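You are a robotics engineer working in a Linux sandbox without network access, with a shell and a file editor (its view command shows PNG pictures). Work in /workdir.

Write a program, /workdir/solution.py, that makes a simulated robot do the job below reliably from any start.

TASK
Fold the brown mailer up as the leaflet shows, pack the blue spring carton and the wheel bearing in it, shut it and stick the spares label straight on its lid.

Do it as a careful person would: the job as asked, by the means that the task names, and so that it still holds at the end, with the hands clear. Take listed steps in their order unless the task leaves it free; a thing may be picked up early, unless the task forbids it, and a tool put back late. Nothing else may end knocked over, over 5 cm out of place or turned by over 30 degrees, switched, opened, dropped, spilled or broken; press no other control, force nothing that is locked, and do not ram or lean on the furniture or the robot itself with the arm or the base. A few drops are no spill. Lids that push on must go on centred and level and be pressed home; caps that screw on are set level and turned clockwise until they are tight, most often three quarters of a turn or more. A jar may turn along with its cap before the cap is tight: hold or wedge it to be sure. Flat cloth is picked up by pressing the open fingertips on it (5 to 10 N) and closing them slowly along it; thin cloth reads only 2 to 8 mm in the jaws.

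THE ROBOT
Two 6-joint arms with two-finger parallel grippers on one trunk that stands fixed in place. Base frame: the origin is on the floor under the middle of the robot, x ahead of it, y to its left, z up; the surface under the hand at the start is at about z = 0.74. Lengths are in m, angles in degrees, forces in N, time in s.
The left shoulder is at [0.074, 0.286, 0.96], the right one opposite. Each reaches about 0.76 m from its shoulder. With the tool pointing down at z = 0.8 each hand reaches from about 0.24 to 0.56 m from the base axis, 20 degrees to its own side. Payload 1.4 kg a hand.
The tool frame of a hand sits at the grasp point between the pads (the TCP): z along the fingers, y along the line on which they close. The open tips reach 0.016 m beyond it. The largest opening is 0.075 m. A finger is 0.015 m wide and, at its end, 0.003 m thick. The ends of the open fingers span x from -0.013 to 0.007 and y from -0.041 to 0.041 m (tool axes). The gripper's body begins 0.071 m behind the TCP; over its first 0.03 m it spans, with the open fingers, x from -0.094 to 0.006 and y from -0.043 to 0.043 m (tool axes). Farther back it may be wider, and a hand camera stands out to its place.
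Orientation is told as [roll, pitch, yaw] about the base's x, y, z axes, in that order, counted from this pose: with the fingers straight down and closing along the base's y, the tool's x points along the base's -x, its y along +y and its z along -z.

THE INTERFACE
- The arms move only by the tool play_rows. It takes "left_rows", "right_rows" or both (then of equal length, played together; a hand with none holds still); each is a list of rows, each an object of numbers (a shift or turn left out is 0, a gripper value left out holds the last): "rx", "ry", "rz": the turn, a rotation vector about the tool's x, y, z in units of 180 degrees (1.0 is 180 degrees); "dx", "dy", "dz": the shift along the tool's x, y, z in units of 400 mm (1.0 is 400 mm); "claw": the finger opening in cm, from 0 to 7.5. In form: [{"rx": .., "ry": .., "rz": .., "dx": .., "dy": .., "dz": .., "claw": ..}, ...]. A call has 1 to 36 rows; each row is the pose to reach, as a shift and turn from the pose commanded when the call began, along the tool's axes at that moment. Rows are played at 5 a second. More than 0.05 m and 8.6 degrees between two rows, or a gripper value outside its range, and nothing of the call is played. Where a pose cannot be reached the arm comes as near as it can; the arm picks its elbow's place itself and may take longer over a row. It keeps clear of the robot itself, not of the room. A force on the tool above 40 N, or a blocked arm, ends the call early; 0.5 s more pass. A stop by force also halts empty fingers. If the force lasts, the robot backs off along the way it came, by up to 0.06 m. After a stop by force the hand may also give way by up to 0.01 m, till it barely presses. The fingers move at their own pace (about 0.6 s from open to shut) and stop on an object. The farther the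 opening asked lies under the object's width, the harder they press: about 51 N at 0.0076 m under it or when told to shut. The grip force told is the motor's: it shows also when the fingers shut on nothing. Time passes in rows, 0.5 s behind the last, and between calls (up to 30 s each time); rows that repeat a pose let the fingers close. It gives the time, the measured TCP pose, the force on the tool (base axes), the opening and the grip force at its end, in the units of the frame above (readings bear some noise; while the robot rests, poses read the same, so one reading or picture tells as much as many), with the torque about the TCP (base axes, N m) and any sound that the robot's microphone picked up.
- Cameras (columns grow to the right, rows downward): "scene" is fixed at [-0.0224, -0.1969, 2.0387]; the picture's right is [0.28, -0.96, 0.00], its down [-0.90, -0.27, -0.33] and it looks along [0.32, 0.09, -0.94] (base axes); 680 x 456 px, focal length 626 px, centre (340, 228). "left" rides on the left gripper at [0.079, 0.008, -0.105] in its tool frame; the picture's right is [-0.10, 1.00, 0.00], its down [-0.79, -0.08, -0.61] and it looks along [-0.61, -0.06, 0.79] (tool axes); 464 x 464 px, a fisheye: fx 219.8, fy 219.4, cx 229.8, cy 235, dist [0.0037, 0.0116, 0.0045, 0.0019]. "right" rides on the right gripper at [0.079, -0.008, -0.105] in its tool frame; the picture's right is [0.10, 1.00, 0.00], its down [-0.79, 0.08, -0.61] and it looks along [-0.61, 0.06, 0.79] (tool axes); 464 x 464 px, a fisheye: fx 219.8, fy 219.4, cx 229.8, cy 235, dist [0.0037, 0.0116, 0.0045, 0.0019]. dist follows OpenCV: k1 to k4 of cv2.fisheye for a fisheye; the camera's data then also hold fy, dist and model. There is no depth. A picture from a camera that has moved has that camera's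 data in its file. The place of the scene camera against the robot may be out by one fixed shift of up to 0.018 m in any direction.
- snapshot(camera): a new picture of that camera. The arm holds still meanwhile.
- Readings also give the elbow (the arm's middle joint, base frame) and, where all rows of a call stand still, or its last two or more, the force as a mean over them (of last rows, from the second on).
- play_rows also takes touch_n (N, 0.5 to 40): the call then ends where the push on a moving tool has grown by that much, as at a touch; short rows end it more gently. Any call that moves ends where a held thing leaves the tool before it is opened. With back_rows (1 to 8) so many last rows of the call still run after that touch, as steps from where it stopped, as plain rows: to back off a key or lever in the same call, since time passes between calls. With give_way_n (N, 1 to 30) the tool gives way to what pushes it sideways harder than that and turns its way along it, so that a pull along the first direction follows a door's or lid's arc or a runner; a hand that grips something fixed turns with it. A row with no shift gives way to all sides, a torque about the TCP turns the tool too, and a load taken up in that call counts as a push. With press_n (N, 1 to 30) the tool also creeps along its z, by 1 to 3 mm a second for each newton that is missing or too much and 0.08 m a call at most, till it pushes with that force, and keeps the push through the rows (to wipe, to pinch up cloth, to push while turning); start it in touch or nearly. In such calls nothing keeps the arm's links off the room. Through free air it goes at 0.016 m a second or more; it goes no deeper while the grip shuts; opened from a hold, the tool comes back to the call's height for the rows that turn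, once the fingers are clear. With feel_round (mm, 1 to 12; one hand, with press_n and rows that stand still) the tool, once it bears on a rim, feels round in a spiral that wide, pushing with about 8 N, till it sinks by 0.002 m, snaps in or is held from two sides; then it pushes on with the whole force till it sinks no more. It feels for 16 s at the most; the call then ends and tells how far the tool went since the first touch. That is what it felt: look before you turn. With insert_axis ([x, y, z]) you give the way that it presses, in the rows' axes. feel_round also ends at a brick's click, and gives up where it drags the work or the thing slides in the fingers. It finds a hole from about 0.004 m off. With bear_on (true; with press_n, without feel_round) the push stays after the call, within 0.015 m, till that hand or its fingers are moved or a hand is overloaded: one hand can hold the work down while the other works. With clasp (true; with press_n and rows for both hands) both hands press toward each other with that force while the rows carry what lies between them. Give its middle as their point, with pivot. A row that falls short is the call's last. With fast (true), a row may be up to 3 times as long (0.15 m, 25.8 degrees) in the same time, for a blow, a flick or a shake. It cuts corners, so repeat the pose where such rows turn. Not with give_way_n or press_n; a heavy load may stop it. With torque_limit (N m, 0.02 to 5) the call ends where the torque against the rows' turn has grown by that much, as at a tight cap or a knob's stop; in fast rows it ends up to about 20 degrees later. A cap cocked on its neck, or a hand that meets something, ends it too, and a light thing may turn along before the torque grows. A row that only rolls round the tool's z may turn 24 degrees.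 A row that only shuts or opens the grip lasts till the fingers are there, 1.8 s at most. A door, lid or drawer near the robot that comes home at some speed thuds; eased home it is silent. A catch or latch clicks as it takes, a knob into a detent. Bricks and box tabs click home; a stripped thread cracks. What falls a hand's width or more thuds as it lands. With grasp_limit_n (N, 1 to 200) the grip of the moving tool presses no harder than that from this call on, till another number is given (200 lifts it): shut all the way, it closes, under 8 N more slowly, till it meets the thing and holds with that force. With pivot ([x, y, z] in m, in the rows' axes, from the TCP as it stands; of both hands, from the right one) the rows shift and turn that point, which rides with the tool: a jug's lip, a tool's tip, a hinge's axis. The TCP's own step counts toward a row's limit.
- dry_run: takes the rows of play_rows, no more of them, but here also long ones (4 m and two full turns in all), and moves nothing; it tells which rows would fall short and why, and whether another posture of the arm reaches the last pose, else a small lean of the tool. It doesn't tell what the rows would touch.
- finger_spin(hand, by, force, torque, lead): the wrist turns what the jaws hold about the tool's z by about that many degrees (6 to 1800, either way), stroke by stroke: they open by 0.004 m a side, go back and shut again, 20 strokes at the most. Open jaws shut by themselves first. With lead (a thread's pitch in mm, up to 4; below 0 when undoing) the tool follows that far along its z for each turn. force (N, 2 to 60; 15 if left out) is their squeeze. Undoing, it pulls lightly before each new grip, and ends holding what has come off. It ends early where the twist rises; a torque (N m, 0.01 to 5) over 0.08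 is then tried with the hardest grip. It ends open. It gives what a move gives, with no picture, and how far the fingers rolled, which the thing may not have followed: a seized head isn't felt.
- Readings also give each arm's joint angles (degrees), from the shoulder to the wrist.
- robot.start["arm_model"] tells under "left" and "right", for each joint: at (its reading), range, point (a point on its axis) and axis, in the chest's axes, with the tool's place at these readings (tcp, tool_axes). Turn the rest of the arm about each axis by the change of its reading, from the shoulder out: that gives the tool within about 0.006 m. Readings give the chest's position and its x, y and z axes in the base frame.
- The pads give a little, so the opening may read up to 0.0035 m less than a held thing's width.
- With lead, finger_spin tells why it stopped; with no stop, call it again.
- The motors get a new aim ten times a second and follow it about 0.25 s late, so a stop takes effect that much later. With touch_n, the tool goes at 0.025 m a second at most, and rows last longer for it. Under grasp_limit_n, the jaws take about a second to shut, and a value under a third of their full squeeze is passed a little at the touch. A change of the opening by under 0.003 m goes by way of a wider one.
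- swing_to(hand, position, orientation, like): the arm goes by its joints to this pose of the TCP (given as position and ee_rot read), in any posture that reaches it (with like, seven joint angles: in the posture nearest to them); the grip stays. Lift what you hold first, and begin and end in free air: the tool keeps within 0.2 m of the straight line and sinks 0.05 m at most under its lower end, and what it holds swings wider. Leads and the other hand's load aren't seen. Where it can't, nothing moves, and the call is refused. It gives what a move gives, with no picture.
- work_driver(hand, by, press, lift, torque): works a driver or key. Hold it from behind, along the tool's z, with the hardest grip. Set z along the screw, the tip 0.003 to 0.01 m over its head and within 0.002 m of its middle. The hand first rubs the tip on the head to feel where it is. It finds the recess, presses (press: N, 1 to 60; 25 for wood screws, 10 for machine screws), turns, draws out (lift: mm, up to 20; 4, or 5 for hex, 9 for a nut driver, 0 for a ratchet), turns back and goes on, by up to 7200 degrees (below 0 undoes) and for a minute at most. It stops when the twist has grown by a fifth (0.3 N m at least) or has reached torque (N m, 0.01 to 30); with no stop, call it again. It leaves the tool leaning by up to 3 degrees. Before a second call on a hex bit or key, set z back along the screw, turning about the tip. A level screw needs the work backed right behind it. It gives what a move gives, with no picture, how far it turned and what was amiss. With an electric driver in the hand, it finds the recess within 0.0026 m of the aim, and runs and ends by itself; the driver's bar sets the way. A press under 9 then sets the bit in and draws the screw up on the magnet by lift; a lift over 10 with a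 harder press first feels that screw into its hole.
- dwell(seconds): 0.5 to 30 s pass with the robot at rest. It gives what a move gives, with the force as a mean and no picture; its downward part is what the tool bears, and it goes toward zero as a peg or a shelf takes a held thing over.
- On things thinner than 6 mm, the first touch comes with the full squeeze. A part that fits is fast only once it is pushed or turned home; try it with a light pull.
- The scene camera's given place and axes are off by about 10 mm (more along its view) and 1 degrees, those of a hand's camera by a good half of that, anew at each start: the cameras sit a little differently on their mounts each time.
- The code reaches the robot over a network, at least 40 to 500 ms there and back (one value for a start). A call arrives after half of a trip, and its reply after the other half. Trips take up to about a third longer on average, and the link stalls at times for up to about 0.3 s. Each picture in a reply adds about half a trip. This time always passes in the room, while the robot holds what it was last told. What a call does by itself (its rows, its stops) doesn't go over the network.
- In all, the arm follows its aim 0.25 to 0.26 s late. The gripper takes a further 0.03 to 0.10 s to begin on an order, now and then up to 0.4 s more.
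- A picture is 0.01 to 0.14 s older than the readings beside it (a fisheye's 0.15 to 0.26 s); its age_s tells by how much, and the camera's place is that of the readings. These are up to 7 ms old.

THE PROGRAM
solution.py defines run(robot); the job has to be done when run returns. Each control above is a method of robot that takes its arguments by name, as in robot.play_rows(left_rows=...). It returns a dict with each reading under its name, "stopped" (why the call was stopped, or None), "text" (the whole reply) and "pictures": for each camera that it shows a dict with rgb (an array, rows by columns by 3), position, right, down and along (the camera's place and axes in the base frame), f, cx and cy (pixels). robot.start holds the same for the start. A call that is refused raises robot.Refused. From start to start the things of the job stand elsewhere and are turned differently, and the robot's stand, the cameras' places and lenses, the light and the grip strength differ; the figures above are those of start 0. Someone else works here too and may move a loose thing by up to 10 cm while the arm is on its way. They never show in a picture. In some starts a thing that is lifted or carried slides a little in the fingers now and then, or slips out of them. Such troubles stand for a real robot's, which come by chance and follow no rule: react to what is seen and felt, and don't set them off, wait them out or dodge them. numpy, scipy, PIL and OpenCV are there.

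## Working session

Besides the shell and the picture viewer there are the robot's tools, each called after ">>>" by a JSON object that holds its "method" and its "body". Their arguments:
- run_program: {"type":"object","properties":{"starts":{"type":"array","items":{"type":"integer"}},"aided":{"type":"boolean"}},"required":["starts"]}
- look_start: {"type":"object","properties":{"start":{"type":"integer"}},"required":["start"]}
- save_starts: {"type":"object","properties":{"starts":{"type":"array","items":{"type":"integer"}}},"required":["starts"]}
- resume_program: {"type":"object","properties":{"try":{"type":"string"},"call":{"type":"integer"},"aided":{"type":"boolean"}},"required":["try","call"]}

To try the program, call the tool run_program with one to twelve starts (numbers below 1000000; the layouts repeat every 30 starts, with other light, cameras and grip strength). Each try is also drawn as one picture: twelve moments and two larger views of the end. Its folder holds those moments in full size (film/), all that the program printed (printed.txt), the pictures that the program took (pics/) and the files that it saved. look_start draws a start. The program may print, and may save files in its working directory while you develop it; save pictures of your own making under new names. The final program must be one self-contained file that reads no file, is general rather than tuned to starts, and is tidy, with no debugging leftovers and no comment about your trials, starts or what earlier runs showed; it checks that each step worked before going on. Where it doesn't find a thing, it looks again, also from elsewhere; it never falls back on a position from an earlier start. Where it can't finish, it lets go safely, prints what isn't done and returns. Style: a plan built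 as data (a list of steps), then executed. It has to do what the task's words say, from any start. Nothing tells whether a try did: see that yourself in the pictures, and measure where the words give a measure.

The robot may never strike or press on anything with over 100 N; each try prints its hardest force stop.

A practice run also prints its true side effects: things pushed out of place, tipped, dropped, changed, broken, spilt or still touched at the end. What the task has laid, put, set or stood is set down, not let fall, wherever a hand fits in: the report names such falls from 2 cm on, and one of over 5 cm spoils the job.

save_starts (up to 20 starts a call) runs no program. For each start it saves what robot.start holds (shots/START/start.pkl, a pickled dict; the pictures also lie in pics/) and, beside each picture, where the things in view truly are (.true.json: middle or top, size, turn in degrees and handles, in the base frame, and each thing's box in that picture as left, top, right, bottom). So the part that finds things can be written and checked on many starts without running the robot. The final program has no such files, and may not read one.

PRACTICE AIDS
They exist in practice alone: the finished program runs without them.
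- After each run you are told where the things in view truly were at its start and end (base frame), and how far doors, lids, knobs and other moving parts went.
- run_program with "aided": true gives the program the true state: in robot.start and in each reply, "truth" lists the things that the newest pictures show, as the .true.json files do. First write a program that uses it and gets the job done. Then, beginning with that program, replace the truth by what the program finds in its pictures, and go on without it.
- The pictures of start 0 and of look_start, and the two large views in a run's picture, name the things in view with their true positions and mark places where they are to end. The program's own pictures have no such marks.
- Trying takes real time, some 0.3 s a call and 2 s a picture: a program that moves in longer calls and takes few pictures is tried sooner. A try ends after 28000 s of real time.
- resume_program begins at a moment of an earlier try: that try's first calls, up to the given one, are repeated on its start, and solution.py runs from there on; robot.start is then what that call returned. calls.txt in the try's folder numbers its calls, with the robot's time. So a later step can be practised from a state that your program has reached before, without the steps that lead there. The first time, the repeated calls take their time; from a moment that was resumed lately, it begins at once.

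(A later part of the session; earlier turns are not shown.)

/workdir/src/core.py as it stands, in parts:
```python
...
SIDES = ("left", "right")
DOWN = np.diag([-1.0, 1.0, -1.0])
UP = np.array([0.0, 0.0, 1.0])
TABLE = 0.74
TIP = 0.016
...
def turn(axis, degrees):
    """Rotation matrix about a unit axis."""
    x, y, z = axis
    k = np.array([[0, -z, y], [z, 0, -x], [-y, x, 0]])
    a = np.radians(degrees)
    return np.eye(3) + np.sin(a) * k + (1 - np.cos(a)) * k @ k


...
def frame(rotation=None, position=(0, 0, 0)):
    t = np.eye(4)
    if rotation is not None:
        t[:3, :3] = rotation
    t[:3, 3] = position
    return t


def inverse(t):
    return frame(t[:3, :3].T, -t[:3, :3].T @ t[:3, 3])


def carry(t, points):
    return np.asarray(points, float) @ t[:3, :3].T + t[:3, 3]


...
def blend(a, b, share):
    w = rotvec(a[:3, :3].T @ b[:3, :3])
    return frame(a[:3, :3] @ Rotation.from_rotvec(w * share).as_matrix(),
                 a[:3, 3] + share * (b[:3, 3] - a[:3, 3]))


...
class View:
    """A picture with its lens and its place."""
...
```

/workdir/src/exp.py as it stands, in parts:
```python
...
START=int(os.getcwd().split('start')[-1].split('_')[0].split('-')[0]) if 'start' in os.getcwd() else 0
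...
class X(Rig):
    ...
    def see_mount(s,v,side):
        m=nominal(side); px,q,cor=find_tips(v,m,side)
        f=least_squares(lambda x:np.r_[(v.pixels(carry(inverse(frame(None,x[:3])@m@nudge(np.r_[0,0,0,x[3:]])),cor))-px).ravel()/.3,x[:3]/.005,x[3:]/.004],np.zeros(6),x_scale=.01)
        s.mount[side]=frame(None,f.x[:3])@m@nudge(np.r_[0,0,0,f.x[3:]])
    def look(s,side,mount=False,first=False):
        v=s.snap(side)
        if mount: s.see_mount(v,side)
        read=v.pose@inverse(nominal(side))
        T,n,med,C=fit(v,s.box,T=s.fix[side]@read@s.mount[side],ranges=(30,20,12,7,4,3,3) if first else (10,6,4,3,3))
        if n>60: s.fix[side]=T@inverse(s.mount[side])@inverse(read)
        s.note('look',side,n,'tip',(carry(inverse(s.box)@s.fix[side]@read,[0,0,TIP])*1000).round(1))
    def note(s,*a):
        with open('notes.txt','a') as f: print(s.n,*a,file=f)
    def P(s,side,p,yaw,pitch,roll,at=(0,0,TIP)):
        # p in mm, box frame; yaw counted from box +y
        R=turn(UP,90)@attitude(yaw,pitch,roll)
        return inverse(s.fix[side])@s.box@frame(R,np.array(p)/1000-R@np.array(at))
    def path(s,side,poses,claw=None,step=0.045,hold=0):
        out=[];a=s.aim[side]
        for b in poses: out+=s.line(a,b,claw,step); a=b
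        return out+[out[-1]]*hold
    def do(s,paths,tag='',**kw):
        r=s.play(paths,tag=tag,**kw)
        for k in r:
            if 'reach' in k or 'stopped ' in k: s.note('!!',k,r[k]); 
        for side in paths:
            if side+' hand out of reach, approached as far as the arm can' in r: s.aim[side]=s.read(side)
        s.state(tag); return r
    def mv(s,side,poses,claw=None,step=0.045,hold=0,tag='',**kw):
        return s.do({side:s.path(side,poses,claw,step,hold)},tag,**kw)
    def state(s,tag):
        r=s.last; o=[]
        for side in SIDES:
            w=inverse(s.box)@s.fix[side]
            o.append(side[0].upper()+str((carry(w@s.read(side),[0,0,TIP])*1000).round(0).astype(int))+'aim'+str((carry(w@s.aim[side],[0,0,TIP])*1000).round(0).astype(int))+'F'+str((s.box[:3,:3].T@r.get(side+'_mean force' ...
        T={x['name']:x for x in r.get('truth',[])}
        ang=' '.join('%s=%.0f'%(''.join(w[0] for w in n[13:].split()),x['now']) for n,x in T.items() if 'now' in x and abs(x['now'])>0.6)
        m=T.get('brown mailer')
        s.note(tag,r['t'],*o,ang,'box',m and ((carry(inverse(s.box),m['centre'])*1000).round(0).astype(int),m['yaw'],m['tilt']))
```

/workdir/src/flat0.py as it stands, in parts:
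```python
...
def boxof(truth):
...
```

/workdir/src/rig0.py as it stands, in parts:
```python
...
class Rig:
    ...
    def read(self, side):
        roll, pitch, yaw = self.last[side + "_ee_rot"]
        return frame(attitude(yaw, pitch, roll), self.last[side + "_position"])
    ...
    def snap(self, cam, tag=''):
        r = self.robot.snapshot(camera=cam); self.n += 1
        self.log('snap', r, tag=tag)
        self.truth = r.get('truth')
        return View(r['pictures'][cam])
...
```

```bash
cd /workdir
python3 - <<'E'
s=open('/workdir/src/exp.py').read()
s=s.replace("        for side in SIDES:\n            w=","        for side in sides:\n            w=").replace("def state(s,tag):","def state(s,tag,sides=()):").replace("s.state(tag); return r","s.state(tag,list(paths)); return r")
s=s.replace("""+'aim'+str((carry(w@s.aim[side],[0,0,TIP])*1000).round(0).astype(int))+""","""+'e'+str(((carry(w@s.aim[side],[0,0,TIP])-carry(w@s.read(side),[0,0,TIP]))*1000).round(0).astype(int))+'g%.0f/%.0f'%(r[side+'_finger_gap']*1000,r[side+'_gripper_force'])+""")
s=s.replace("'box',m and ((carry(inverse(s.box),m['centre'])*1000).round(0).astype(int),m['yaw'],m['tilt'])","m and 'box%s %d %d'%((carry(inverse(s.box),m['centre'])*1000).round(0).astype(int),m['yaw'],m['tilt'])")
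s=s.replace("s.note('!!',k,r[k])","s.note('!!',k[:12],r[k][:90])").replace(".round(1)))\n        T=",".round(0).astype(int)))\n        T=")
s=s.replace("        s.note(tag,r['t']","        if tag: s.note(tag,r['t']")
s=s.replace("print(s.n,*a,file=f)","print(' '.join(' '.join(map(str,(s.n,*a))).split()).replace('[ ','['),file=f)")
open('/workdir/src/exp.py','w').write(s)
E
cat > src/x3.py <<'E'
def run(robot):
    x=X(robot); x.box=boxof(robot.start['truth']); V=START//30
    for s in SIDES: x.see_mount(View(robot.start['pictures'][s]),s)
    L,R='left','right'
    park={s:frame(DOWN,[0.3,0.35*g,0.92]) for s,g in zip(SIDES,(1,-1))}
    goal=frame(turn(UP,-90),[0.40,0.0,TABLE])
    dp=lambda z:x.P(L,(0,10,z),-50,-10,0)
    x.do({L:x.path(L,[dp(50)]),R:x.path(R,[park[R]])})
    x.look(L,first=True)
    pen=(8,16,12,4)[V]
    x.mv(L,[dp(3-pen)],step=.02,hold=2,tag='press')
    b0=x.box; P=[]
    for t in np.linspace(0,1,9)[1:]: x.box=blend(b0,goal,t); P.append(dp(3-pen))
    x.mv(L,P,hold=2,tag='turn')
    x.mv(L,[dp(50)],tag='up')
    x.snap('scene'); x.box=boxof(x.truth)
    def arc(th,r,X=-50): return (X,-56.5-r*np.cos(np.radians(th)),1.5+r*np.sin(np.radians(th)))
    rp=lambda p:x.P(R,p,90,-30,0)
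    if V in (0,1):
        pit=(-20,-5)[V]
        # inner finger is on tool +y (box +y)
        pp=lambda z,roll,g=74:x.P(L,(-30,-46,z),-90,pit,roll,at=(0.004,g/2000,TIP))
        x.mv(L,[pp(15,3)],claw=0.074,hold=1); x.look(L)
        x.mv(L,[pp(-14,3)],step=.015,hold=2,tag='down'); x.look(L)
        x.mv(L,[pp(-14,3,66)],claw=0.0,hold=5,tag='shut',grasp_limit_n=(5,8)[V]); x.snap(L)
        for roll in (-4,-12,-20,-28):
            x.mv(L,[pp(-14,roll,max(20,x.last['left_finger_gap']*1000))],hold=2,tag='roll%d'%roll)
        x.snap(L)
        x.mv(L,[pp(-14,-28,74)],claw=0.074,hold=2,tag='open')
        x.mv(L,[pp(-14,0,74)],hold=2,tag='level')
        for g in (55,40,25,10):
            x.mv(L,[pp(-14,0,g)],claw=g/1000,hold=3,tag='close',step=.005,grasp_limit_n=15)
        x.snap(L)
        x.mv(L,[pp(-14,0,60)],claw=0.06,hold=3,tag='open',step=.01)
        x.mv(L,[pp(80,0,60)],hold=1,tag='up')
    lp=lambda p:x.P(L,p,-90,-25,0)
    x.do({L:x.path(L,[lp((-50,-130,70)),lp((-50,-122,12))],claw=0,hold=2),R:x.path(R,[rp((50,10,70)),rp((50,10,15))],claw=0,hold=2)})
    x.look(L); x.look(R,first=True)
    x.mv(R,[rp((50,10,-12))],step=.01,hold=1,tag='hold'); x.box=boxof(x.last['truth'])
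    if V>=2:
        x.mv(L,[lp((-50,-121,-1))],step=.005,hold=1,tag='down')
        push=(20,30)[V-2]
        x.mv(L,[lp((-50,-119+push,1))],step=.005,hold=2,tag='push'); x.look(L)
        for th in (8,16,28):
            x.mv(L,[lp(np.add(arc(th,59),(0,push-3,0)))],step=.004,hold=2,tag='lift%d'%th)
        x.snap(L)
    else:
        x.mv(L,[lp((-50,-90,8))],step=.01,hold=1,tag='under')
    for th in (90,120,150):
        x.mv(L,[lp(arc(t,42)) for t in range(th-40,th+1,10)],hold=2,tag=str(th))
        if th==120: x.snap('scene')
        x.mv(L,[lp(arc(t,42)) for t in range(th,th-81,-10)],hold=2,tag='rel')
    x.last=robot.dwell(seconds=4); x.state('dwell')
    x.snap(R)
E
cat src/core.py src/tips.py src/flat0.py src/rig0.py src/exp.py src/x3.py > solution.py
```

```text
(no output)
```

>>> {"method": "run_program", "body": {"starts": [17,47,77,107], "aided": true}}

```text
start 17: the program ran to its end; ended at 74 s after 40 calls; force stops 0; side effects: sp box is still touched; picture: runs/006_start17/film.png
truly, at the start (base frame, m): brown mailer middle [0.394, -0.019, 0.741], turned -112.0 degrees; blue spring carton middle [0.547, 0.258, 0.749], turned 174.0 degrees; brown mailer inside top [0.398, -0.021, 0.743], turned -112.0 degrees; wheel bearing middle [0.384, 0.38, 0.748], turned 13.0 degrees; spares label middle [0.322, -0.323, 0.815], turned -96.0 degrees; brown mailer right front ear middle [0.272, -0.094, 0.741], turned to -0.0 degrees (shut 90.0, open 0.0); brown mailer right outer wall middle [0.348, -0.133, 0.741], turned to -0.0 degrees (shut 90.0, open 0.0); brown mailer right wall top middle [0.336, -0.164, 0.741], turned to 0.0 degrees (shut 90.0, open 0.0); brown mailer right inner wall middle [0.324, -0.194, 0.741],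 turned to 0.0 degrees (shut 90.0, open 0.0); brown mailer front wall middle [0.314, 0.013, 0.741], turned to 0.0 degrees (shut 90.0, open 0.0); brown mailer right back ear middle [0.43, -0.157, 0.741], turned to 0.0 degrees (shut 90.0, open 0.0); label feeder middle [0.36, -0.326, 0.777], turned -96.0 degrees; brown mailer back wall middle [0.474, -0.051, 0.741], turned to -0.0 degrees (shut 90.0, open 0.0); brown mailer left front ear middle [0.358, 0.119, 0.741], turned to -0.0 degrees (shut 90.0, open 0.0); brown mailer right lid wing middle [0.514, -0.179, 0.741], turned to 0.0 degrees (shut 90.0, open 0.0); brown mailer left outer wall middle [0.44, 0.095, 0.741], turned to -0.0 degrees (shut 90.0, open 0.0)
truly, at the end (base frame, m): brown mailer middle [0.406, -0.014, 0.741], turned -113.0 degrees; blue spring carton middle [0.547, 0.258, 0.749], turned 174.0 degrees; brown mailer inside top [0.41, -0.016, 0.743], turned -113.0 degrees; wheel bearing middle [0.384, 0.38, 0.748], turned 13.0 degrees; spares label middle [0.322, -0.323, 0.815], turned -96.0 degrees; brown mailer right outer wall middle [0.359, -0.128, 0.742], turned to 0.2 degrees (shut 90.0, open 0.0); brown mailer left front ear middle [0.372, 0.125, 0.742], turned to 0.0 degrees (shut 90.0, open 0.0); brown mailer front wall middle [0.327, 0.019, 0.742], turned to 0.1 degrees (shut 90.0, open 0.0); brown mailer right back ear middle [0.44, -0.153, 0.742], turned to 0.2 degrees (shut 90.0, open 0.0); brown mailer right wall top middle [0.346, -0.158, 0.742], turned to -0.0 degrees (shut 90.0, open 0.0); brown mailer left outer wall middle [0.454, 0.099, 0.741], turned to -0.0 degrees (shut 90.0, open 0.0); brown mailer back wall middle [0.486, -0.047, 0.741], turned to 0.0 degrees (shut 90.0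, open 0.0); brown mailer right front ear middle [0.284, -0.087, 0.742], turned to 0.0 degrees (shut 90.0, open 0.0); brown mailer left wall top middle [0.466, 0.13, 0.742], turned to -0.0 degrees (shut 90.0, open 0.0); brown mailer right inner wall middle [0.333, -0.188, 0.742], turned to -0.0 degrees (shut 90.0, open 0.0); brown mailer left inner wall middle [0.479, 0.159, 0.742], turned to 0.0 degrees (shut 90.0, open 0.0)
truly, parts that move: brown mailer right front ear turns from 90 (shut) to 0 (open) degrees: -0 at the start, -0 to -0 on the way, 0 at the end; brown mailer right outer wall turns from 90 (shut) to 0 (open) degrees: -0 at the start, -0 to 0.2 on the way, 0.2 at the end; brown mailer right wall top turns from 90 (shut) to 0 (open) degrees: 0 at the start, 0 to 0 on the way, -0 at the end; brown mailer right inner wall turns from 90 (shut) to 0 (open) degrees: 0 at the start, 0 to 0 on the way, -0 at the end; brown mailer front wall turns from 90 (shut) to 0 (open) degrees: 0 at the start, 0 to 0.2 on the way, 0.1 at the end; brown mailer right back ear turns from 90 (shut) to 0 (open) degrees: 0 at the start, 0 to 0.2 on the way, 0.2 at the end; brown mailer back wall turns from 90 (shut) to 0 (open) degrees: -0 at the start, -0.1 to -0 on the way, 0 at the end; brown mailer left front ear turns from 90 (shut) to 0 (open) degrees: -0 at the start, -0 to -0 on the way, 0 at the end

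start 47: the program ran to its end; ended at 74 s after 40 calls; force stops 2, the hardest at 40 N; side effects: sp box is still touched; picture: runs/006_start47/film.png
truly, at the start (base frame, m): brown mailer middle [0.394, -0.019, 0.741], turned -112.0 degrees; blue spring carton middle [0.547, 0.258, 0.749], turned 174.0 degrees; brown mailer inside top [0.398, -0.021, 0.743], turned -112.0 degrees; wheel bearing middle [0.384, 0.38, 0.748], turned 13.0 degrees; spares label middle [0.322, -0.323, 0.815], turned -96.0 degrees; brown mailer left front ear middle [0.358, 0.119, 0.741], turned to -0.0 degrees (shut 90.0, open 0.0); brown mailer front wall middle [0.314, 0.013, 0.741], turned to 0.0 degrees (shut 90.0, open 0.0); brown mailer left outer wall middle [0.44, 0.095, 0.741], turned to -0.0 degrees (shut 90.0, open 0.0); brown mailer right front ear middle [0.272, -0.094, 0.741], turned to -0.0 degrees (shut 90.0, open 0.0); brown mailer left wall top middle [0.452, 0.125, 0.741], turned to 0.0 degrees (shut 90.0, open 0.0); brown mailer left inner wall middle [0.464, 0.155, 0.741], turned to 0.0 degrees (shut 90.0, open 0.0); brown mailer right outer wall middle [0.348, -0.133, 0.741], turned to -0.0 degrees (shut 90.0, open 0.0); brown mailer right wall top middle [0.336, -0.164, 0.741], turned to 0.0 degrees (shut 90.0, open 0.0); brown mailer right inner wall middle [0.324, -0.194, 0.741], turned to 0.0 degrees (shut 90.0, open 0.0); brown mailer left back ear middle [0.515, 0.056, 0.741], turned to 0.0 degrees (shut 90.0, open 0.0); brown mailer right back ear middle [0.43, -0.157, 0.741], turned to 0.0 degrees (shut 90.0, open 0.0)
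truly, at the end (base frame, m): brown mailer middle [0.418, -0.002, 0.741], turned -114.0 degrees; blue spring carton middle [0.547, 0.258, 0.749], turned 174.0 degrees; brown mailer inside top [0.422, -0.004, 0.743], turned -114.0 degrees; wheel bearing middle [0.384, 0.38, 0.748], turned 13.0 degrees; spares label middle [0.322, -0.323, 0.815], turned -96.0 degrees; brown mailer right outer wall middle [0.368, -0.114, 0.742], turned to 0.0 degrees (shut 90.0, open 0.0); brown mailer left front ear middle [0.389, 0.138, 0.742], turned to 0.1 degrees (shut 90.0, open 0.0); brown mailer front wall middle [0.34, 0.034, 0.742], turned to 0.0 degrees (shut 90.0, open 0.0); brown mailer right back ear middle [0.448, -0.141, 0.742], turned to 0.1 degrees (shut 90.0, open 0.0); brown mailer right wall top middle [0.354, -0.144, 0.742], turned to -0.0 degrees (shut 90.0, open 0.0); brown mailer left outer wall middle [0.469, 0.11, 0.742], turned to 0.0 degrees (shut 90.0, open 0.0); brown mailer back wall middle [0.497, -0.037, 0.741], turned to 0.0 degrees (shut 90.0, open 0.0); brown mailer right front ear middle [0.294, -0.071, 0.742], turned to 0.0 degrees (shut 90.0, open 0.0); brown mailer right inner wall middle [0.341, -0.173, 0.742], turned to -0.0 degrees (shut 90.0, open 0.0); brown mailer left wall top middle [0.483, 0.14, 0.742], turned to -0.0 degrees (shut 90.0, open 0.0); brown mailer left inner wall middle [0.496, 0.169, 0.742], turned to -0.0 degrees (shut 90.0, open 0.0)
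truly, parts that move: brown mailer left front ear turns from 90 (shut) to 0 (open) degrees: -0 at the start, -0 to 0.1 on the way, 0.1 at the end; brown mailer front wall turns from 90 (shut) to 0 (open) degrees: 0 at the start, 0 to 7.9 on the way, 0 at the end; brown mailer left outer wall turns from 90 (shut) to 0 (open) degrees: -0 at the start, -0 to 0.4 on the way, 0 at the end; brown mailer right front ear turns from 90 (shut) to 0 (open) degrees: -0 at the start, -0 to -0 on the way, 0 at the end; brown mailer left wall top turns from 90 (shut) to 0 (open) degrees: 0 at the start, 0 to 0 on the way, -0 at the end; brown mailer left inner wall turns from 90 (shut) to 0 (open) degrees: 0 at the start, 0 to 0 on the way, -0 at the end; brown mailer right outer wall turns from 90 (shut) to 0 (open) degrees: -0 at the start, -0 to 0.2 on the way, 0 at the end; brown mailer right wall top turns from 90 (shut) to 0 (open) degrees: 0 at the start, 0 to 0 on the way, -0 at the end

start 77: the program ran to its end; ended at 51 s after 26 calls; force stops 0; side effects: sp box is still touched; picture: runs/006_start77/film.png
truly, at the start (base frame, m): brown mailer middle [0.394, -0.019, 0.741], turned -112.0 degrees; blue spring carton middle [0.547, 0.258, 0.749], turned 174.0 degrees; brown mailer inside top [0.398, -0.021, 0.743], turned -112.0 degrees; wheel bearing middle [0.384, 0.38, 0.748], turned 13.0 degrees; spares label middle [0.322, -0.323, 0.815], turned -96.0 degrees; brown mailer right front ear middle [0.272, -0.094, 0.741], turned to -0.0 degrees (shut 90.0, open 0.0); brown mailer right outer wall middle [0.348, -0.133, 0.741], turned to -0.0 degrees (shut 90.0, open 0.0); brown mailer left front ear middle [0.358, 0.119, 0.741],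 turned to -0.0 degrees (shut 90.0, open 0.0); brown mailer right wall top middle [0.336, -0.164, 0.741], turned to 0.0 degrees (shut 90.0, open 0.0); brown mailer front wall middle [0.314, 0.013, 0.741], turned to 0.0 degrees (shut 90.0, open 0.0); brown mailer right inner wall middle [0.324, -0.194, 0.741], turned to 0.0 degrees (shut 90.0, open 0.0); brown mailer right back ear middle [0.43, -0.157, 0.741], turned to 0.0 degrees (shut 90.0, open 0.0); brown mailer left outer wall middle [0.44, 0.095, 0.741], turned to -0.0 degrees (shut 90.0, open 0.0); brown mailer back wall middle [0.474, -0.051, 0.741], turned to -0.0 degrees (shut 90.0, open 0.0); brown mailer left wall top middle [0.452, 0.125, 0.741], turned to 0.0 degrees (shut 90.0, open 0.0); brown mailer left inner wall middle [0.464, 0.155, 0.741], turned to 0.0 degrees (shut 90.0, open 0.0)
truly, at the end (base frame, m): brown mailer middle [0.402, -0.005, 0.741], turned -113.0 degrees; blue spring carton middle [0.547, 0.258, 0.749], turned 174.0 degrees; brown mailer inside top [0.406, -0.006, 0.743], turned -113.0 degrees; wheel bearing middle [0.384, 0.38, 0.748], turned 13.0 degrees; spares label middle [0.322, -0.323, 0.815], turned -96.0 degrees; brown mailer right outer wall middle [0.353, -0.117, 0.741], turned to 0.0 degrees (shut 90.0, open 0.0); brown mailer front wall middle [0.324, 0.03, 0.742], turned to 0.1 degrees (shut 90.0, open 0.0); brown mailer left front ear middle [0.37, 0.135, 0.742], turned to 0.0 degrees (shut 90.0, open 0.0); brown mailer right back ear middle [0.434, -0.144, 0.742], turned to 0.0 degrees (shut 90.0, open 0.0); brown mailer right wall top middle [0.34, -0.148, 0.742], turned to 0.0 degrees (shut 90.0, open 0.0); brown mailer back wall middle [0.481, -0.039,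 0.741], turned to 0.0 degrees (shut 90.0, open 0.0); brown mailer left outer wall middle [0.451, 0.108, 0.742], turned to 0.0 degrees (shut 90.0, open 0.0); brown mailer right front ear middle [0.279, -0.076, 0.742], turned to 0.0 degrees (shut 90.0, open 0.0); brown mailer right inner wall middle [0.327, -0.177, 0.742], turned to -0.0 degrees (shut 90.0, open 0.0); brown mailer left wall top middle [0.464, 0.138, 0.742], turned to 0.0 degrees (shut 90.0, open 0.0); brown mailer left inner wall middle [0.477, 0.168, 0.742], turned to -0.0 degrees (shut 90.0, open 0.0)
truly, parts that move: brown mailer right front ear turns from 90 (shut) to 0 (open) degrees: -0 at the start, -0 to -0 on the way, 0 at the end; brown mailer right outer wall turns from 90 (shut) to 0 (open) degrees: -0 at the start, -0 to -0 on the way, 0 at the end; brown mailer left front ear turns from 90 (shut) to 0 (open) degrees: -0 at the start, -0 to -0 on the way, 0 at the end; brown mailer right wall top turns from 90 (shut) to 0 (open) degrees: 0 at the start, 0 to 0 on the way, 0 at the end; brown mailer front wall turns from 90 (shut) to 0 (open) degrees: 0 at the start, 0 to 0.2 on the way, 0.1 at the end; brown mailer right inner wall turns from 90 (shut) to 0 (open) degrees: 0 at the start, 0 to 0 on the way, -0 at the end; brown mailer right back ear turns from 90 (shut) to 0 (open) degrees: 0 at the start, 0 to 0 on the way, 0 at the end; brown mailer left outer wall turns from 90 (shut) to 0 (open) degrees: -0 at the start, -0 to -0 on the way, 0 at the end

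start 107: the program ran to its end; ended at 46 s after 26 calls; force stops 0; side effects: sp box is still touched; picture: runs/006_start107/film.png
truly, at the start (base frame, m): brown mailer middle [0.394, -0.019, 0.741], turned -112.0 degrees; blue spring carton middle [0.547, 0.258, 0.749], turned 174.0 degrees; brown mailer inside top [0.398, -0.021, 0.743], turned -112.0 degrees; wheel bearing middle [0.384, 0.38, 0.748], turned 13.0 degrees; spares label middle [0.322, -0.323, 0.815], turned -96.0 degrees; brown mailer right outer wall middle [0.348, -0.133, 0.741], turned to -0.0 degrees (shut 90.0, open 0.0); brown mailer right front ear middle [0.272, -0.094, 0.741], turned to -0.0 degrees (shut 90.0, open 0.0); brown mailer right wall top middle [0.336, -0.164, 0.741], turned to 0.0 degrees (shut 90.0, open 0.0); brown mailer right inner wall middle [0.324, -0.194, 0.741], turned to 0.0 degrees (shut 90.0, open 0.0); brown mailer front wall middle [0.314, 0.013, 0.741], turned to 0.0 degrees (shut 90.0, open 0.0); brown mailer right back ear middle [0.43, -0.157, 0.741], turned to 0.0 degrees (shut 90.0, open 0.0); brown mailer left front ear middle [0.358, 0.119, 0.741], turned to -0.0 degrees (shut 90.0, open 0.0); brown mailer back wall middle [0.474, -0.051, 0.741], turned to -0.0 degrees (shut 90.0, open 0.0); label feeder middle [0.36, -0.326, 0.777], turned -96.0 degrees; brown mailer left inner wall middle [0.464, 0.155, 0.741], turned to 0.0 degrees (shut 90.0, open 0.0); brown mailer left wall top middle [0.452, 0.125, 0.741], turned to 0.0 degrees (shut 90.0, open 0.0)
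truly, at the end (base frame, m): brown mailer middle [0.405, -0.003, 0.741], turned -115.0 degrees; blue spring carton middle [0.547, 0.258, 0.749], turned 174.0 degrees; brown mailer inside top [0.409, -0.005, 0.743], turned -115.0 degrees; wheel bearing middle [0.384, 0.38, 0.748], turned 13.0 degrees; spares label middle [0.322, -0.323, 0.815], turned -96.0 degrees; brown mailer right outer wall middle [0.353, -0.115, 0.742], turned to 0.0 degrees (shut 90.0, open 0.0); brown mailer front wall middle [0.328, 0.033, 0.742], turned to 0.2 degrees (shut 90.0, open 0.0); brown mailer left front ear middle [0.378, 0.137, 0.742], turned to -0.0 degrees (shut 90.0, open 0.0); brown mailer right back ear middle [0.433, -0.143, 0.742], turned to 0.0 degrees (shut 90.0, open 0.0); brown mailer right wall top middle [0.339, -0.144, 0.742], turned to -0.0 degrees (shut 90.0, open 0.0); brown mailer back wall middle [0.483, -0.04, 0.741], turned to 0.0 degrees (shut 90.0, open 0.0); brown mailer right front ear middle [0.28, -0.071, 0.742], turned to 0.0 degrees (shut 90.0, open 0.0); brown mailer left outer wall middle [0.458, 0.108, 0.741], turned to 0.0 degrees (shut 90.0, open 0.0); brown mailer right inner wall middle [0.325, -0.173, 0.742], turned to -0.0 degrees (shut 90.0, open 0.0); brown mailer left wall top middle [0.472, 0.137, 0.742], turned to 0.0 degrees (shut 90.0, open 0.0); brown mailer right lid wing middle [0.516, -0.17, 0.742], turned to 0.0 degrees (shut 90.0, open 0.0)
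truly, parts that move: brown mailer right outer wall turns from 90 (shut) to 0 (open) degrees: -0 at the start, -0 to -0 on the way, 0 at the end; brown mailer right front ear turns from 90 (shut) to 0 (open) degrees: -0 at the start, -0 to -0 on the way, 0 at the end; brown mailer right wall top turns from 90 (shut) to 0 (open) degrees: 0 at the start, 0 to 0 on the way, -0 at the end; brown mailer right inner wall turns from 90 (shut) to 0 (open) degrees: 0 at the start, 0 to 0 on the way, -0 at the end; brown mailer front wall turns from 90 (shut) to 0 (open) degrees: 0 at the start, 0 to 0.2 on the way, 0.2 at the end; brown mailer right back ear turns from 90 (shut) to 0 (open) degrees: 0 at the start, 0 to 0 on the way, 0 at the end; brown mailer left front ear turns from 90 (shut) to 0 (open) degrees: -0 at the start, -0 to -0 on the way, -0 at the end; brown mailer back wall turns from 90 (shut) to 0 (open) degrees: -0 at the start, -0 to -0 on the way, 0 at the end
```

```bash
cd /workdir; for d in runs/006_*; do echo $d; cat $d/notes.txt; tail -3 $d/printed.txt; done
```

```text
runs/006_start107
2 look left 156 tip [6. 11.7 50.5]
3 press 4.7 L[1 10 5]e[-1 0 -6]g75/0F[0 -3 2] box[0 0 1] -112 0
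4 turn 7.4 L[10 15 5]e[-10 -5 -6]g75/0F[3 2 1] box[8 -5 1] -112 0
5 up 8.5 L[2 7 46]e[-2 3 4]g75/0F[-2 -4 0] box[8 -5 1] -112 0
8 look left 117 tip [-49.6 -124.2 27.7]
9 look right 137 tip [55.9 13.9 17.2]
10 hold 14.4 R[51 14 5]e[-1 -4 -17]g0/42F[4 -2 11] box[-4 2 1] -112 0
11 down 16.5 L[-50 -122 3]e[0 1 -4]g0/42F[1 -1 3] box[0 0 1] -112 0
12 push 19.0 L[-49 -120 5]e[-1 31 -4]g0/43F[0 -6 7] box[0 0 1] -112 0
13 look left 98 tip [-46.6 -124.3 0.4]
14 lift8 21.2 L[-50 -95 10]e[0 7 0]g0/43F[0 -1 0] box[-4 6 1] -115 0
15 lift16 22.9 L[-49 -89 14]e[-1 2 4]g0/42F[1 1 -1] box[-4 6 1] -115 0
16 lift28 24.8 L[-49 -83 26]e[-1 2 3]g0/42F[0 0 -1] box[-4 6 1] -115 0
18 90 27.2 L[-49 -57 44]e[-1 0 -1]g0/42F[0 -3 0] box[-4 6 1] -115 0
19 rel 30.1 L[-50 -96 12]e[0 -2 -3]g0/42F[0 0 1] box[-4 6 1] -115 0
20 120 32.3 L[-47 -36 40]e[-3 0 -2]g0/42F[0 -3 0] box[-4 6 1] -115 0
22 rel 35.5 L[-50 -90 27]e[0 1 2]g0/42F[0 2 -1] box[-4 6 1] -115 0
23 150 37.9 L[-49 -22 24]e[-1 2 -2]g0/42F[0 -3 0] box[-4 6 1] -115 0
24 rel 40.8 L[-51 -72 39]e[1 1 2]g0/42F[0 2 0] box[-4 6 1] -115 0
24 dwell 45.5 box[-5 6 1] -115 0
runs/006_start17
2 look left 161 tip [6.1 10.8 52.7]
3 press 5.7 L[3 11 6]e[-3 -1 -11]g75/0F[0 -2 2] box[0 0 1] -112 0
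4 turn 8.5 L[15 16 5]e[-15 -6 -10]g75/0F[2 1 2] box[11 -4 1] -112 0
5 up 9.7 L[1 7 46]e[-1 3 4]g75/0F[0 0 -2] box[10 -5 2] -112 0
8 look left 126 tip [-25.3 -87.8 19.1]
9 down 15.3 L[-24 -85 3]e[-1 2 -18]g75/0F[-2 -3 12] box[0 0 2] -112 0
10 look left 122 tip [-25.8 -85.5 3.7]
11 shut 17.7 L[-24 -83 5]e[-1 4 -19]g64/8F[-1 -5 12] box[1 1 1] -112 0
13 roll-4 22.0 L[-24 -63 8]e[-3 -14 -19]g14/1F[-1 -2 9] box[2 -1 2] -112 0
14 roll-12 23.5 L[-23 -61 12]e[-4 6 -22]g0/0F[0 -3 9] box[3 -2 2] -112 0
15 roll-20 25.1 L[-23 -61 15]e[-4 6 -24]g0/0F[0 -3 8] box[3 -2 2] -112 0
16 roll-28 26.5 L[-23 -61 17]e[-5 6 -26]g0/0F[1 1 7] box[3 -2 2] -112 0
18 open 28.4 L[-29 -93 33]e[-3 14 -29]g73/0F[0 -2 9] box[2 -2 2] -112 0
19 level 30.4 L[-20 -95 8]e[-6 12 -21]g73/0F[-1 -3 14] box[2 -1 2] -112 0
20 close 32.2 L[-19 -80 8]e[-7 7 -21]g56/0F[-1 -6 12] box[2 5 2] -112 0
21 close 34.5 L[-19 -72 8]e[-7 6 -21]g41/0F[-1 -6 12] box[3 5 2] -112 0
22 close 37.3 L[-18 -64 8]e[-8 6 -21]g25/0F[0 -4 11] box[3 5 2] -112 0
23 close 39.6 L[-18 -56 9]e[-8 5 -22]g10/0F[0 -4 10] box[3 6 2] -112 0
25 open 42.1 L[-18 -71 7]e[-9 -5 -20]g60/0F[0 1 11] box[4 10 2] -112 0
26 up 43.8 L[-25 -77 78]e[-2 1 3]g60/0F[1 4 -1] box[3 9 2] -112 0
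28 look left 101 tip [-51.2 -131.8 10.8]
29 look right 120 tip [52.5 3.8 13.5]
30 hold 50.0 R[50 7 3]e[0 3 -15]g0/42F[4 -3 11] box[0 11 1] -113 0
31 under 52.2 L[-48 -91 9]e[-2 1 -1]g1/0F[-1 -3 0] box[-1 0 1] -113 0
32 90 54.4 L[-48 -57 45]e[-2 0 -2]g1/0F[0 -3 0] box[-1 0 1] -113 0
33 rel 57.4 L[-51 -97 12]e[1 -1 -3]g1/0F[0 -1 1] box[-1 0 1] -113 0
34 120 59.9 L[-49 -36 39]e[-1 0 -1]g1/0F[0 -3 0] box[-1 0 1] -113 0
36 rel 63.3 L[-52 -90 27]e[2 1 1]g1/0F[0 3 0] box[-1 0 1] -113 0
37 150 65.8 L[-49 -21 25]e[-1 1 -2]g1/0F[0 -3 1] box[-1 0 1] -113 0
38 rel 68.8 L[-51 -73 39]e[1 2 2]g1/0F[0 3 -1] box[-1 0 1] -113 0
38 dwell 73.7 box[-1 0 1] -113 0
runs/006_start47
2 look left 154 tip [3.3 10.4 53.3]
3 press 5.3 L[2 10 5]e[-2 0 -18]g75/0F[-1 -3 6] box[0 0 1] -112 0
4 turn 8.2 L[24 17 6]e[-24 -7 -19]g75/0F[4 1 4] box[11 -3 1] -113 0
5 up 9.4 L[2 6 47]e[-2 4 3]g75/0F[1 0 -1] box[10 -3 2] -113 0
8 look left 103 tip [-24.5 -87.3 16.9]
9 !! stopped in r the force on the tool passed its limit at 40 N (the readings are from after the stop); the
9 down 14.6 L[-25 -84 2]e[0 0 0]g75/0F[0 0 1] box[-1 0 2] -113 0
10 look left 95 tip [-24.6 -86. -0.7]
11 shut 17.2 L[-26 -82 0]e[0 3 -15]g63/8F[1 -3 10] box[0 2 2] -113 0
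13 roll-4 19.1 L[-26 -82 5]e[-1 5 -17]g62/7F[0 -5 9] fw=8 box[0 2 1] -113 0
14 roll-12 21.7 L[-25 -77 10]e[-1 0 -17]g39/0F[0 -3 7] box[0 -1 2] -113 0
15 roll-20 23.7 L[-25 -69 10]e[-2 5 -17]g3/0F[1 -1 6] box[-2 -8 2] -112 0
16 !! left hand ou row 2 (row 2: joint 4 at its end (1 is at the shoulder); short by 0.005 m and 3.0 degrees)
16 roll-28 25.0 L[-24 -67 11]e[0 0 0]g0/42F[1 -2 5] box[-1 -9 2] -112 0
18 open 26.9 L[-26 -97 29]e[-2 18 -26]g73/0F[3 0 13] box[-1 -9 2] -112 0
19 level 29.0 L[-26 -98 3]e[0 15 -17]g73/0F[3 -7 22] box[-2 -5 1] -112 0
20 close 30.8 L[-26 -81 2]e[0 8 -16]g54/0F[2 -9 21] box[-2 3 2] -112 0
21 close 32.7 L[-26 -72 2]e[0 6 -16]g39/0F[2 -7 19] box[-2 5 2] -112 0
22 close 34.5 L[-26 -64 3]e[0 6 -16]g25/0F[2 -7 18] box[-2 5 2] -112 0
23 close 36.4 L[-25 -57 3]e[-1 6 -16]g10/0F[2 -7 18] box[-2 5 2] -112 0
25 open 38.9 L[-27 -71 1]e[1 -5 -15]g59/0F[2 -3 19] box[-2 12 2] -113 0
26 up 40.6 L[-26 -68 59]e[0 -8 21]g60/0F[0 -1 0] box[-2 12 2] -113 0
27 !! stopped in r the force on the tool passed its limit at 40 N (the readings are from after the stop); the
28 look left 112 tip [-49.6 -123.5 4.4]
29 look right 201 tip [207. 14.8 116.4]
30 hold 49.0 R[51 17 6]e[-1 -7 -18]g0/38F[5 -2 10] box[-15 16 1] -114 0
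31 under 51.3 L[-46 -101 10]e[-4 11 -2]g42/0F[1 -3 3] box[0 1 1] -114 0
32 90 53.5 L[-47 -56 44]e[-3 0 0]g42/0F[1 -4 0] box[0 1 1] -114 0
33 rel 56.6 L[-49 -96 11]e[-1 -2 -2]g42/0F[0 0 1] box[-1 1 1] -114 0
34 120 59.0 L[-46 -36 39]e[-4 1 -1]g42/0F[0 -2 0] box[-1 1 1] -114 0
36 rel 62.6 L[-49 -89 27]e[-1 1 2]g42/0F[0 2 -1] box[-1 1 1] -114 0
37 150 65.0 L[-47 -22 24]e[-3 2 -2]g42/0F[0 -2 0] box[-1 1 1] -114 0
38 rel 68.1 L[-49 -73 38]e[-1 2 3]g42/0F[0 3 -1] box[-1 1 1] -114 0
38 dwell 72.9 box[-1 1 1] -114 0
runs/006_start77
2 look left 155 tip [4.4 11.4 51.8]
3 press 5.3 L[2 12 5]e[-2 -2 -14]g75/0F[0 -3 4] box[0 0 1] -112 0
4 turn 8.2 L[18 17 5]e[-18 -7 -14]g75/0F[3 1 2] box[10 -4 1] -112 0
5 up 9.5 L[3 6 48]e[-3 4 2]g75/0F[1 -2 -1] box[9 -4 2] -112 0
8 look left 117 tip [-49.2 -125.5 23.2]
9 look right 126 tip [57.8 13.5 14.8]
10 hold 16.6 R[51 14 5]e[-1 -4 -17]g0/42F[5 -1 12] box[-3 2 1] -113 0
11 down 18.9 L[-50 -123 3]e[0 2 -4]g0/42F[0 -2 5] box[-1 0 1] -113 0
12 push 21.2 L[-50 -122 4]e[0 23 -3]g0/43F[1 -5 5] box[-1 0 1] -113 0
13 look left 104 tip [-46.9 -125.6 0.5]
14 lift8 23.9 L[-48 -104 9]e[-2 6 1]g0/42F[0 -1 0] box[-3 2 1] -113 0
15 lift16 25.8 L[-48 -100 15]e[-2 4 3]g0/42F[0 0 -1] box[-3 2 1] -113 0
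16 lift28 27.9 L[-48 -94 27]e[-2 3 3]g0/42F[0 0 -1] box[-3 2 1] -113 0
18 90 30.8 L[-47 -58 46]e[-3 1 -2]g0/42F[0 -3 0] box[-3 2 1] -113 0
19 rel 33.9 L[-49 -97 12]e[-1 -1 -3]g0/42F[0 0 1] box[-3 2 1] -113 0
20 120 36.4 L[-48 -36 38]e[-2 1 0]g0/42F[0 -3 0] box[-3 2 1] -113 0
22 rel 40.1 L[-51 -91 27]e[1 2 2]g0/42F[0 2 -1] box[-3 2 1] -113 0
23 150 42.6 L[-48 -23 23]e[-2 3 -1]g0/42F[0 -2 0] box[-3 2 1] -113 0
24 rel 45.7 L[-49 -72 39]e[-1 1 2]g0/42F[0 3 -1] box[-3 2 1] -113 0
24 dwell 50.6 box[-3 2 1] -113 0
```

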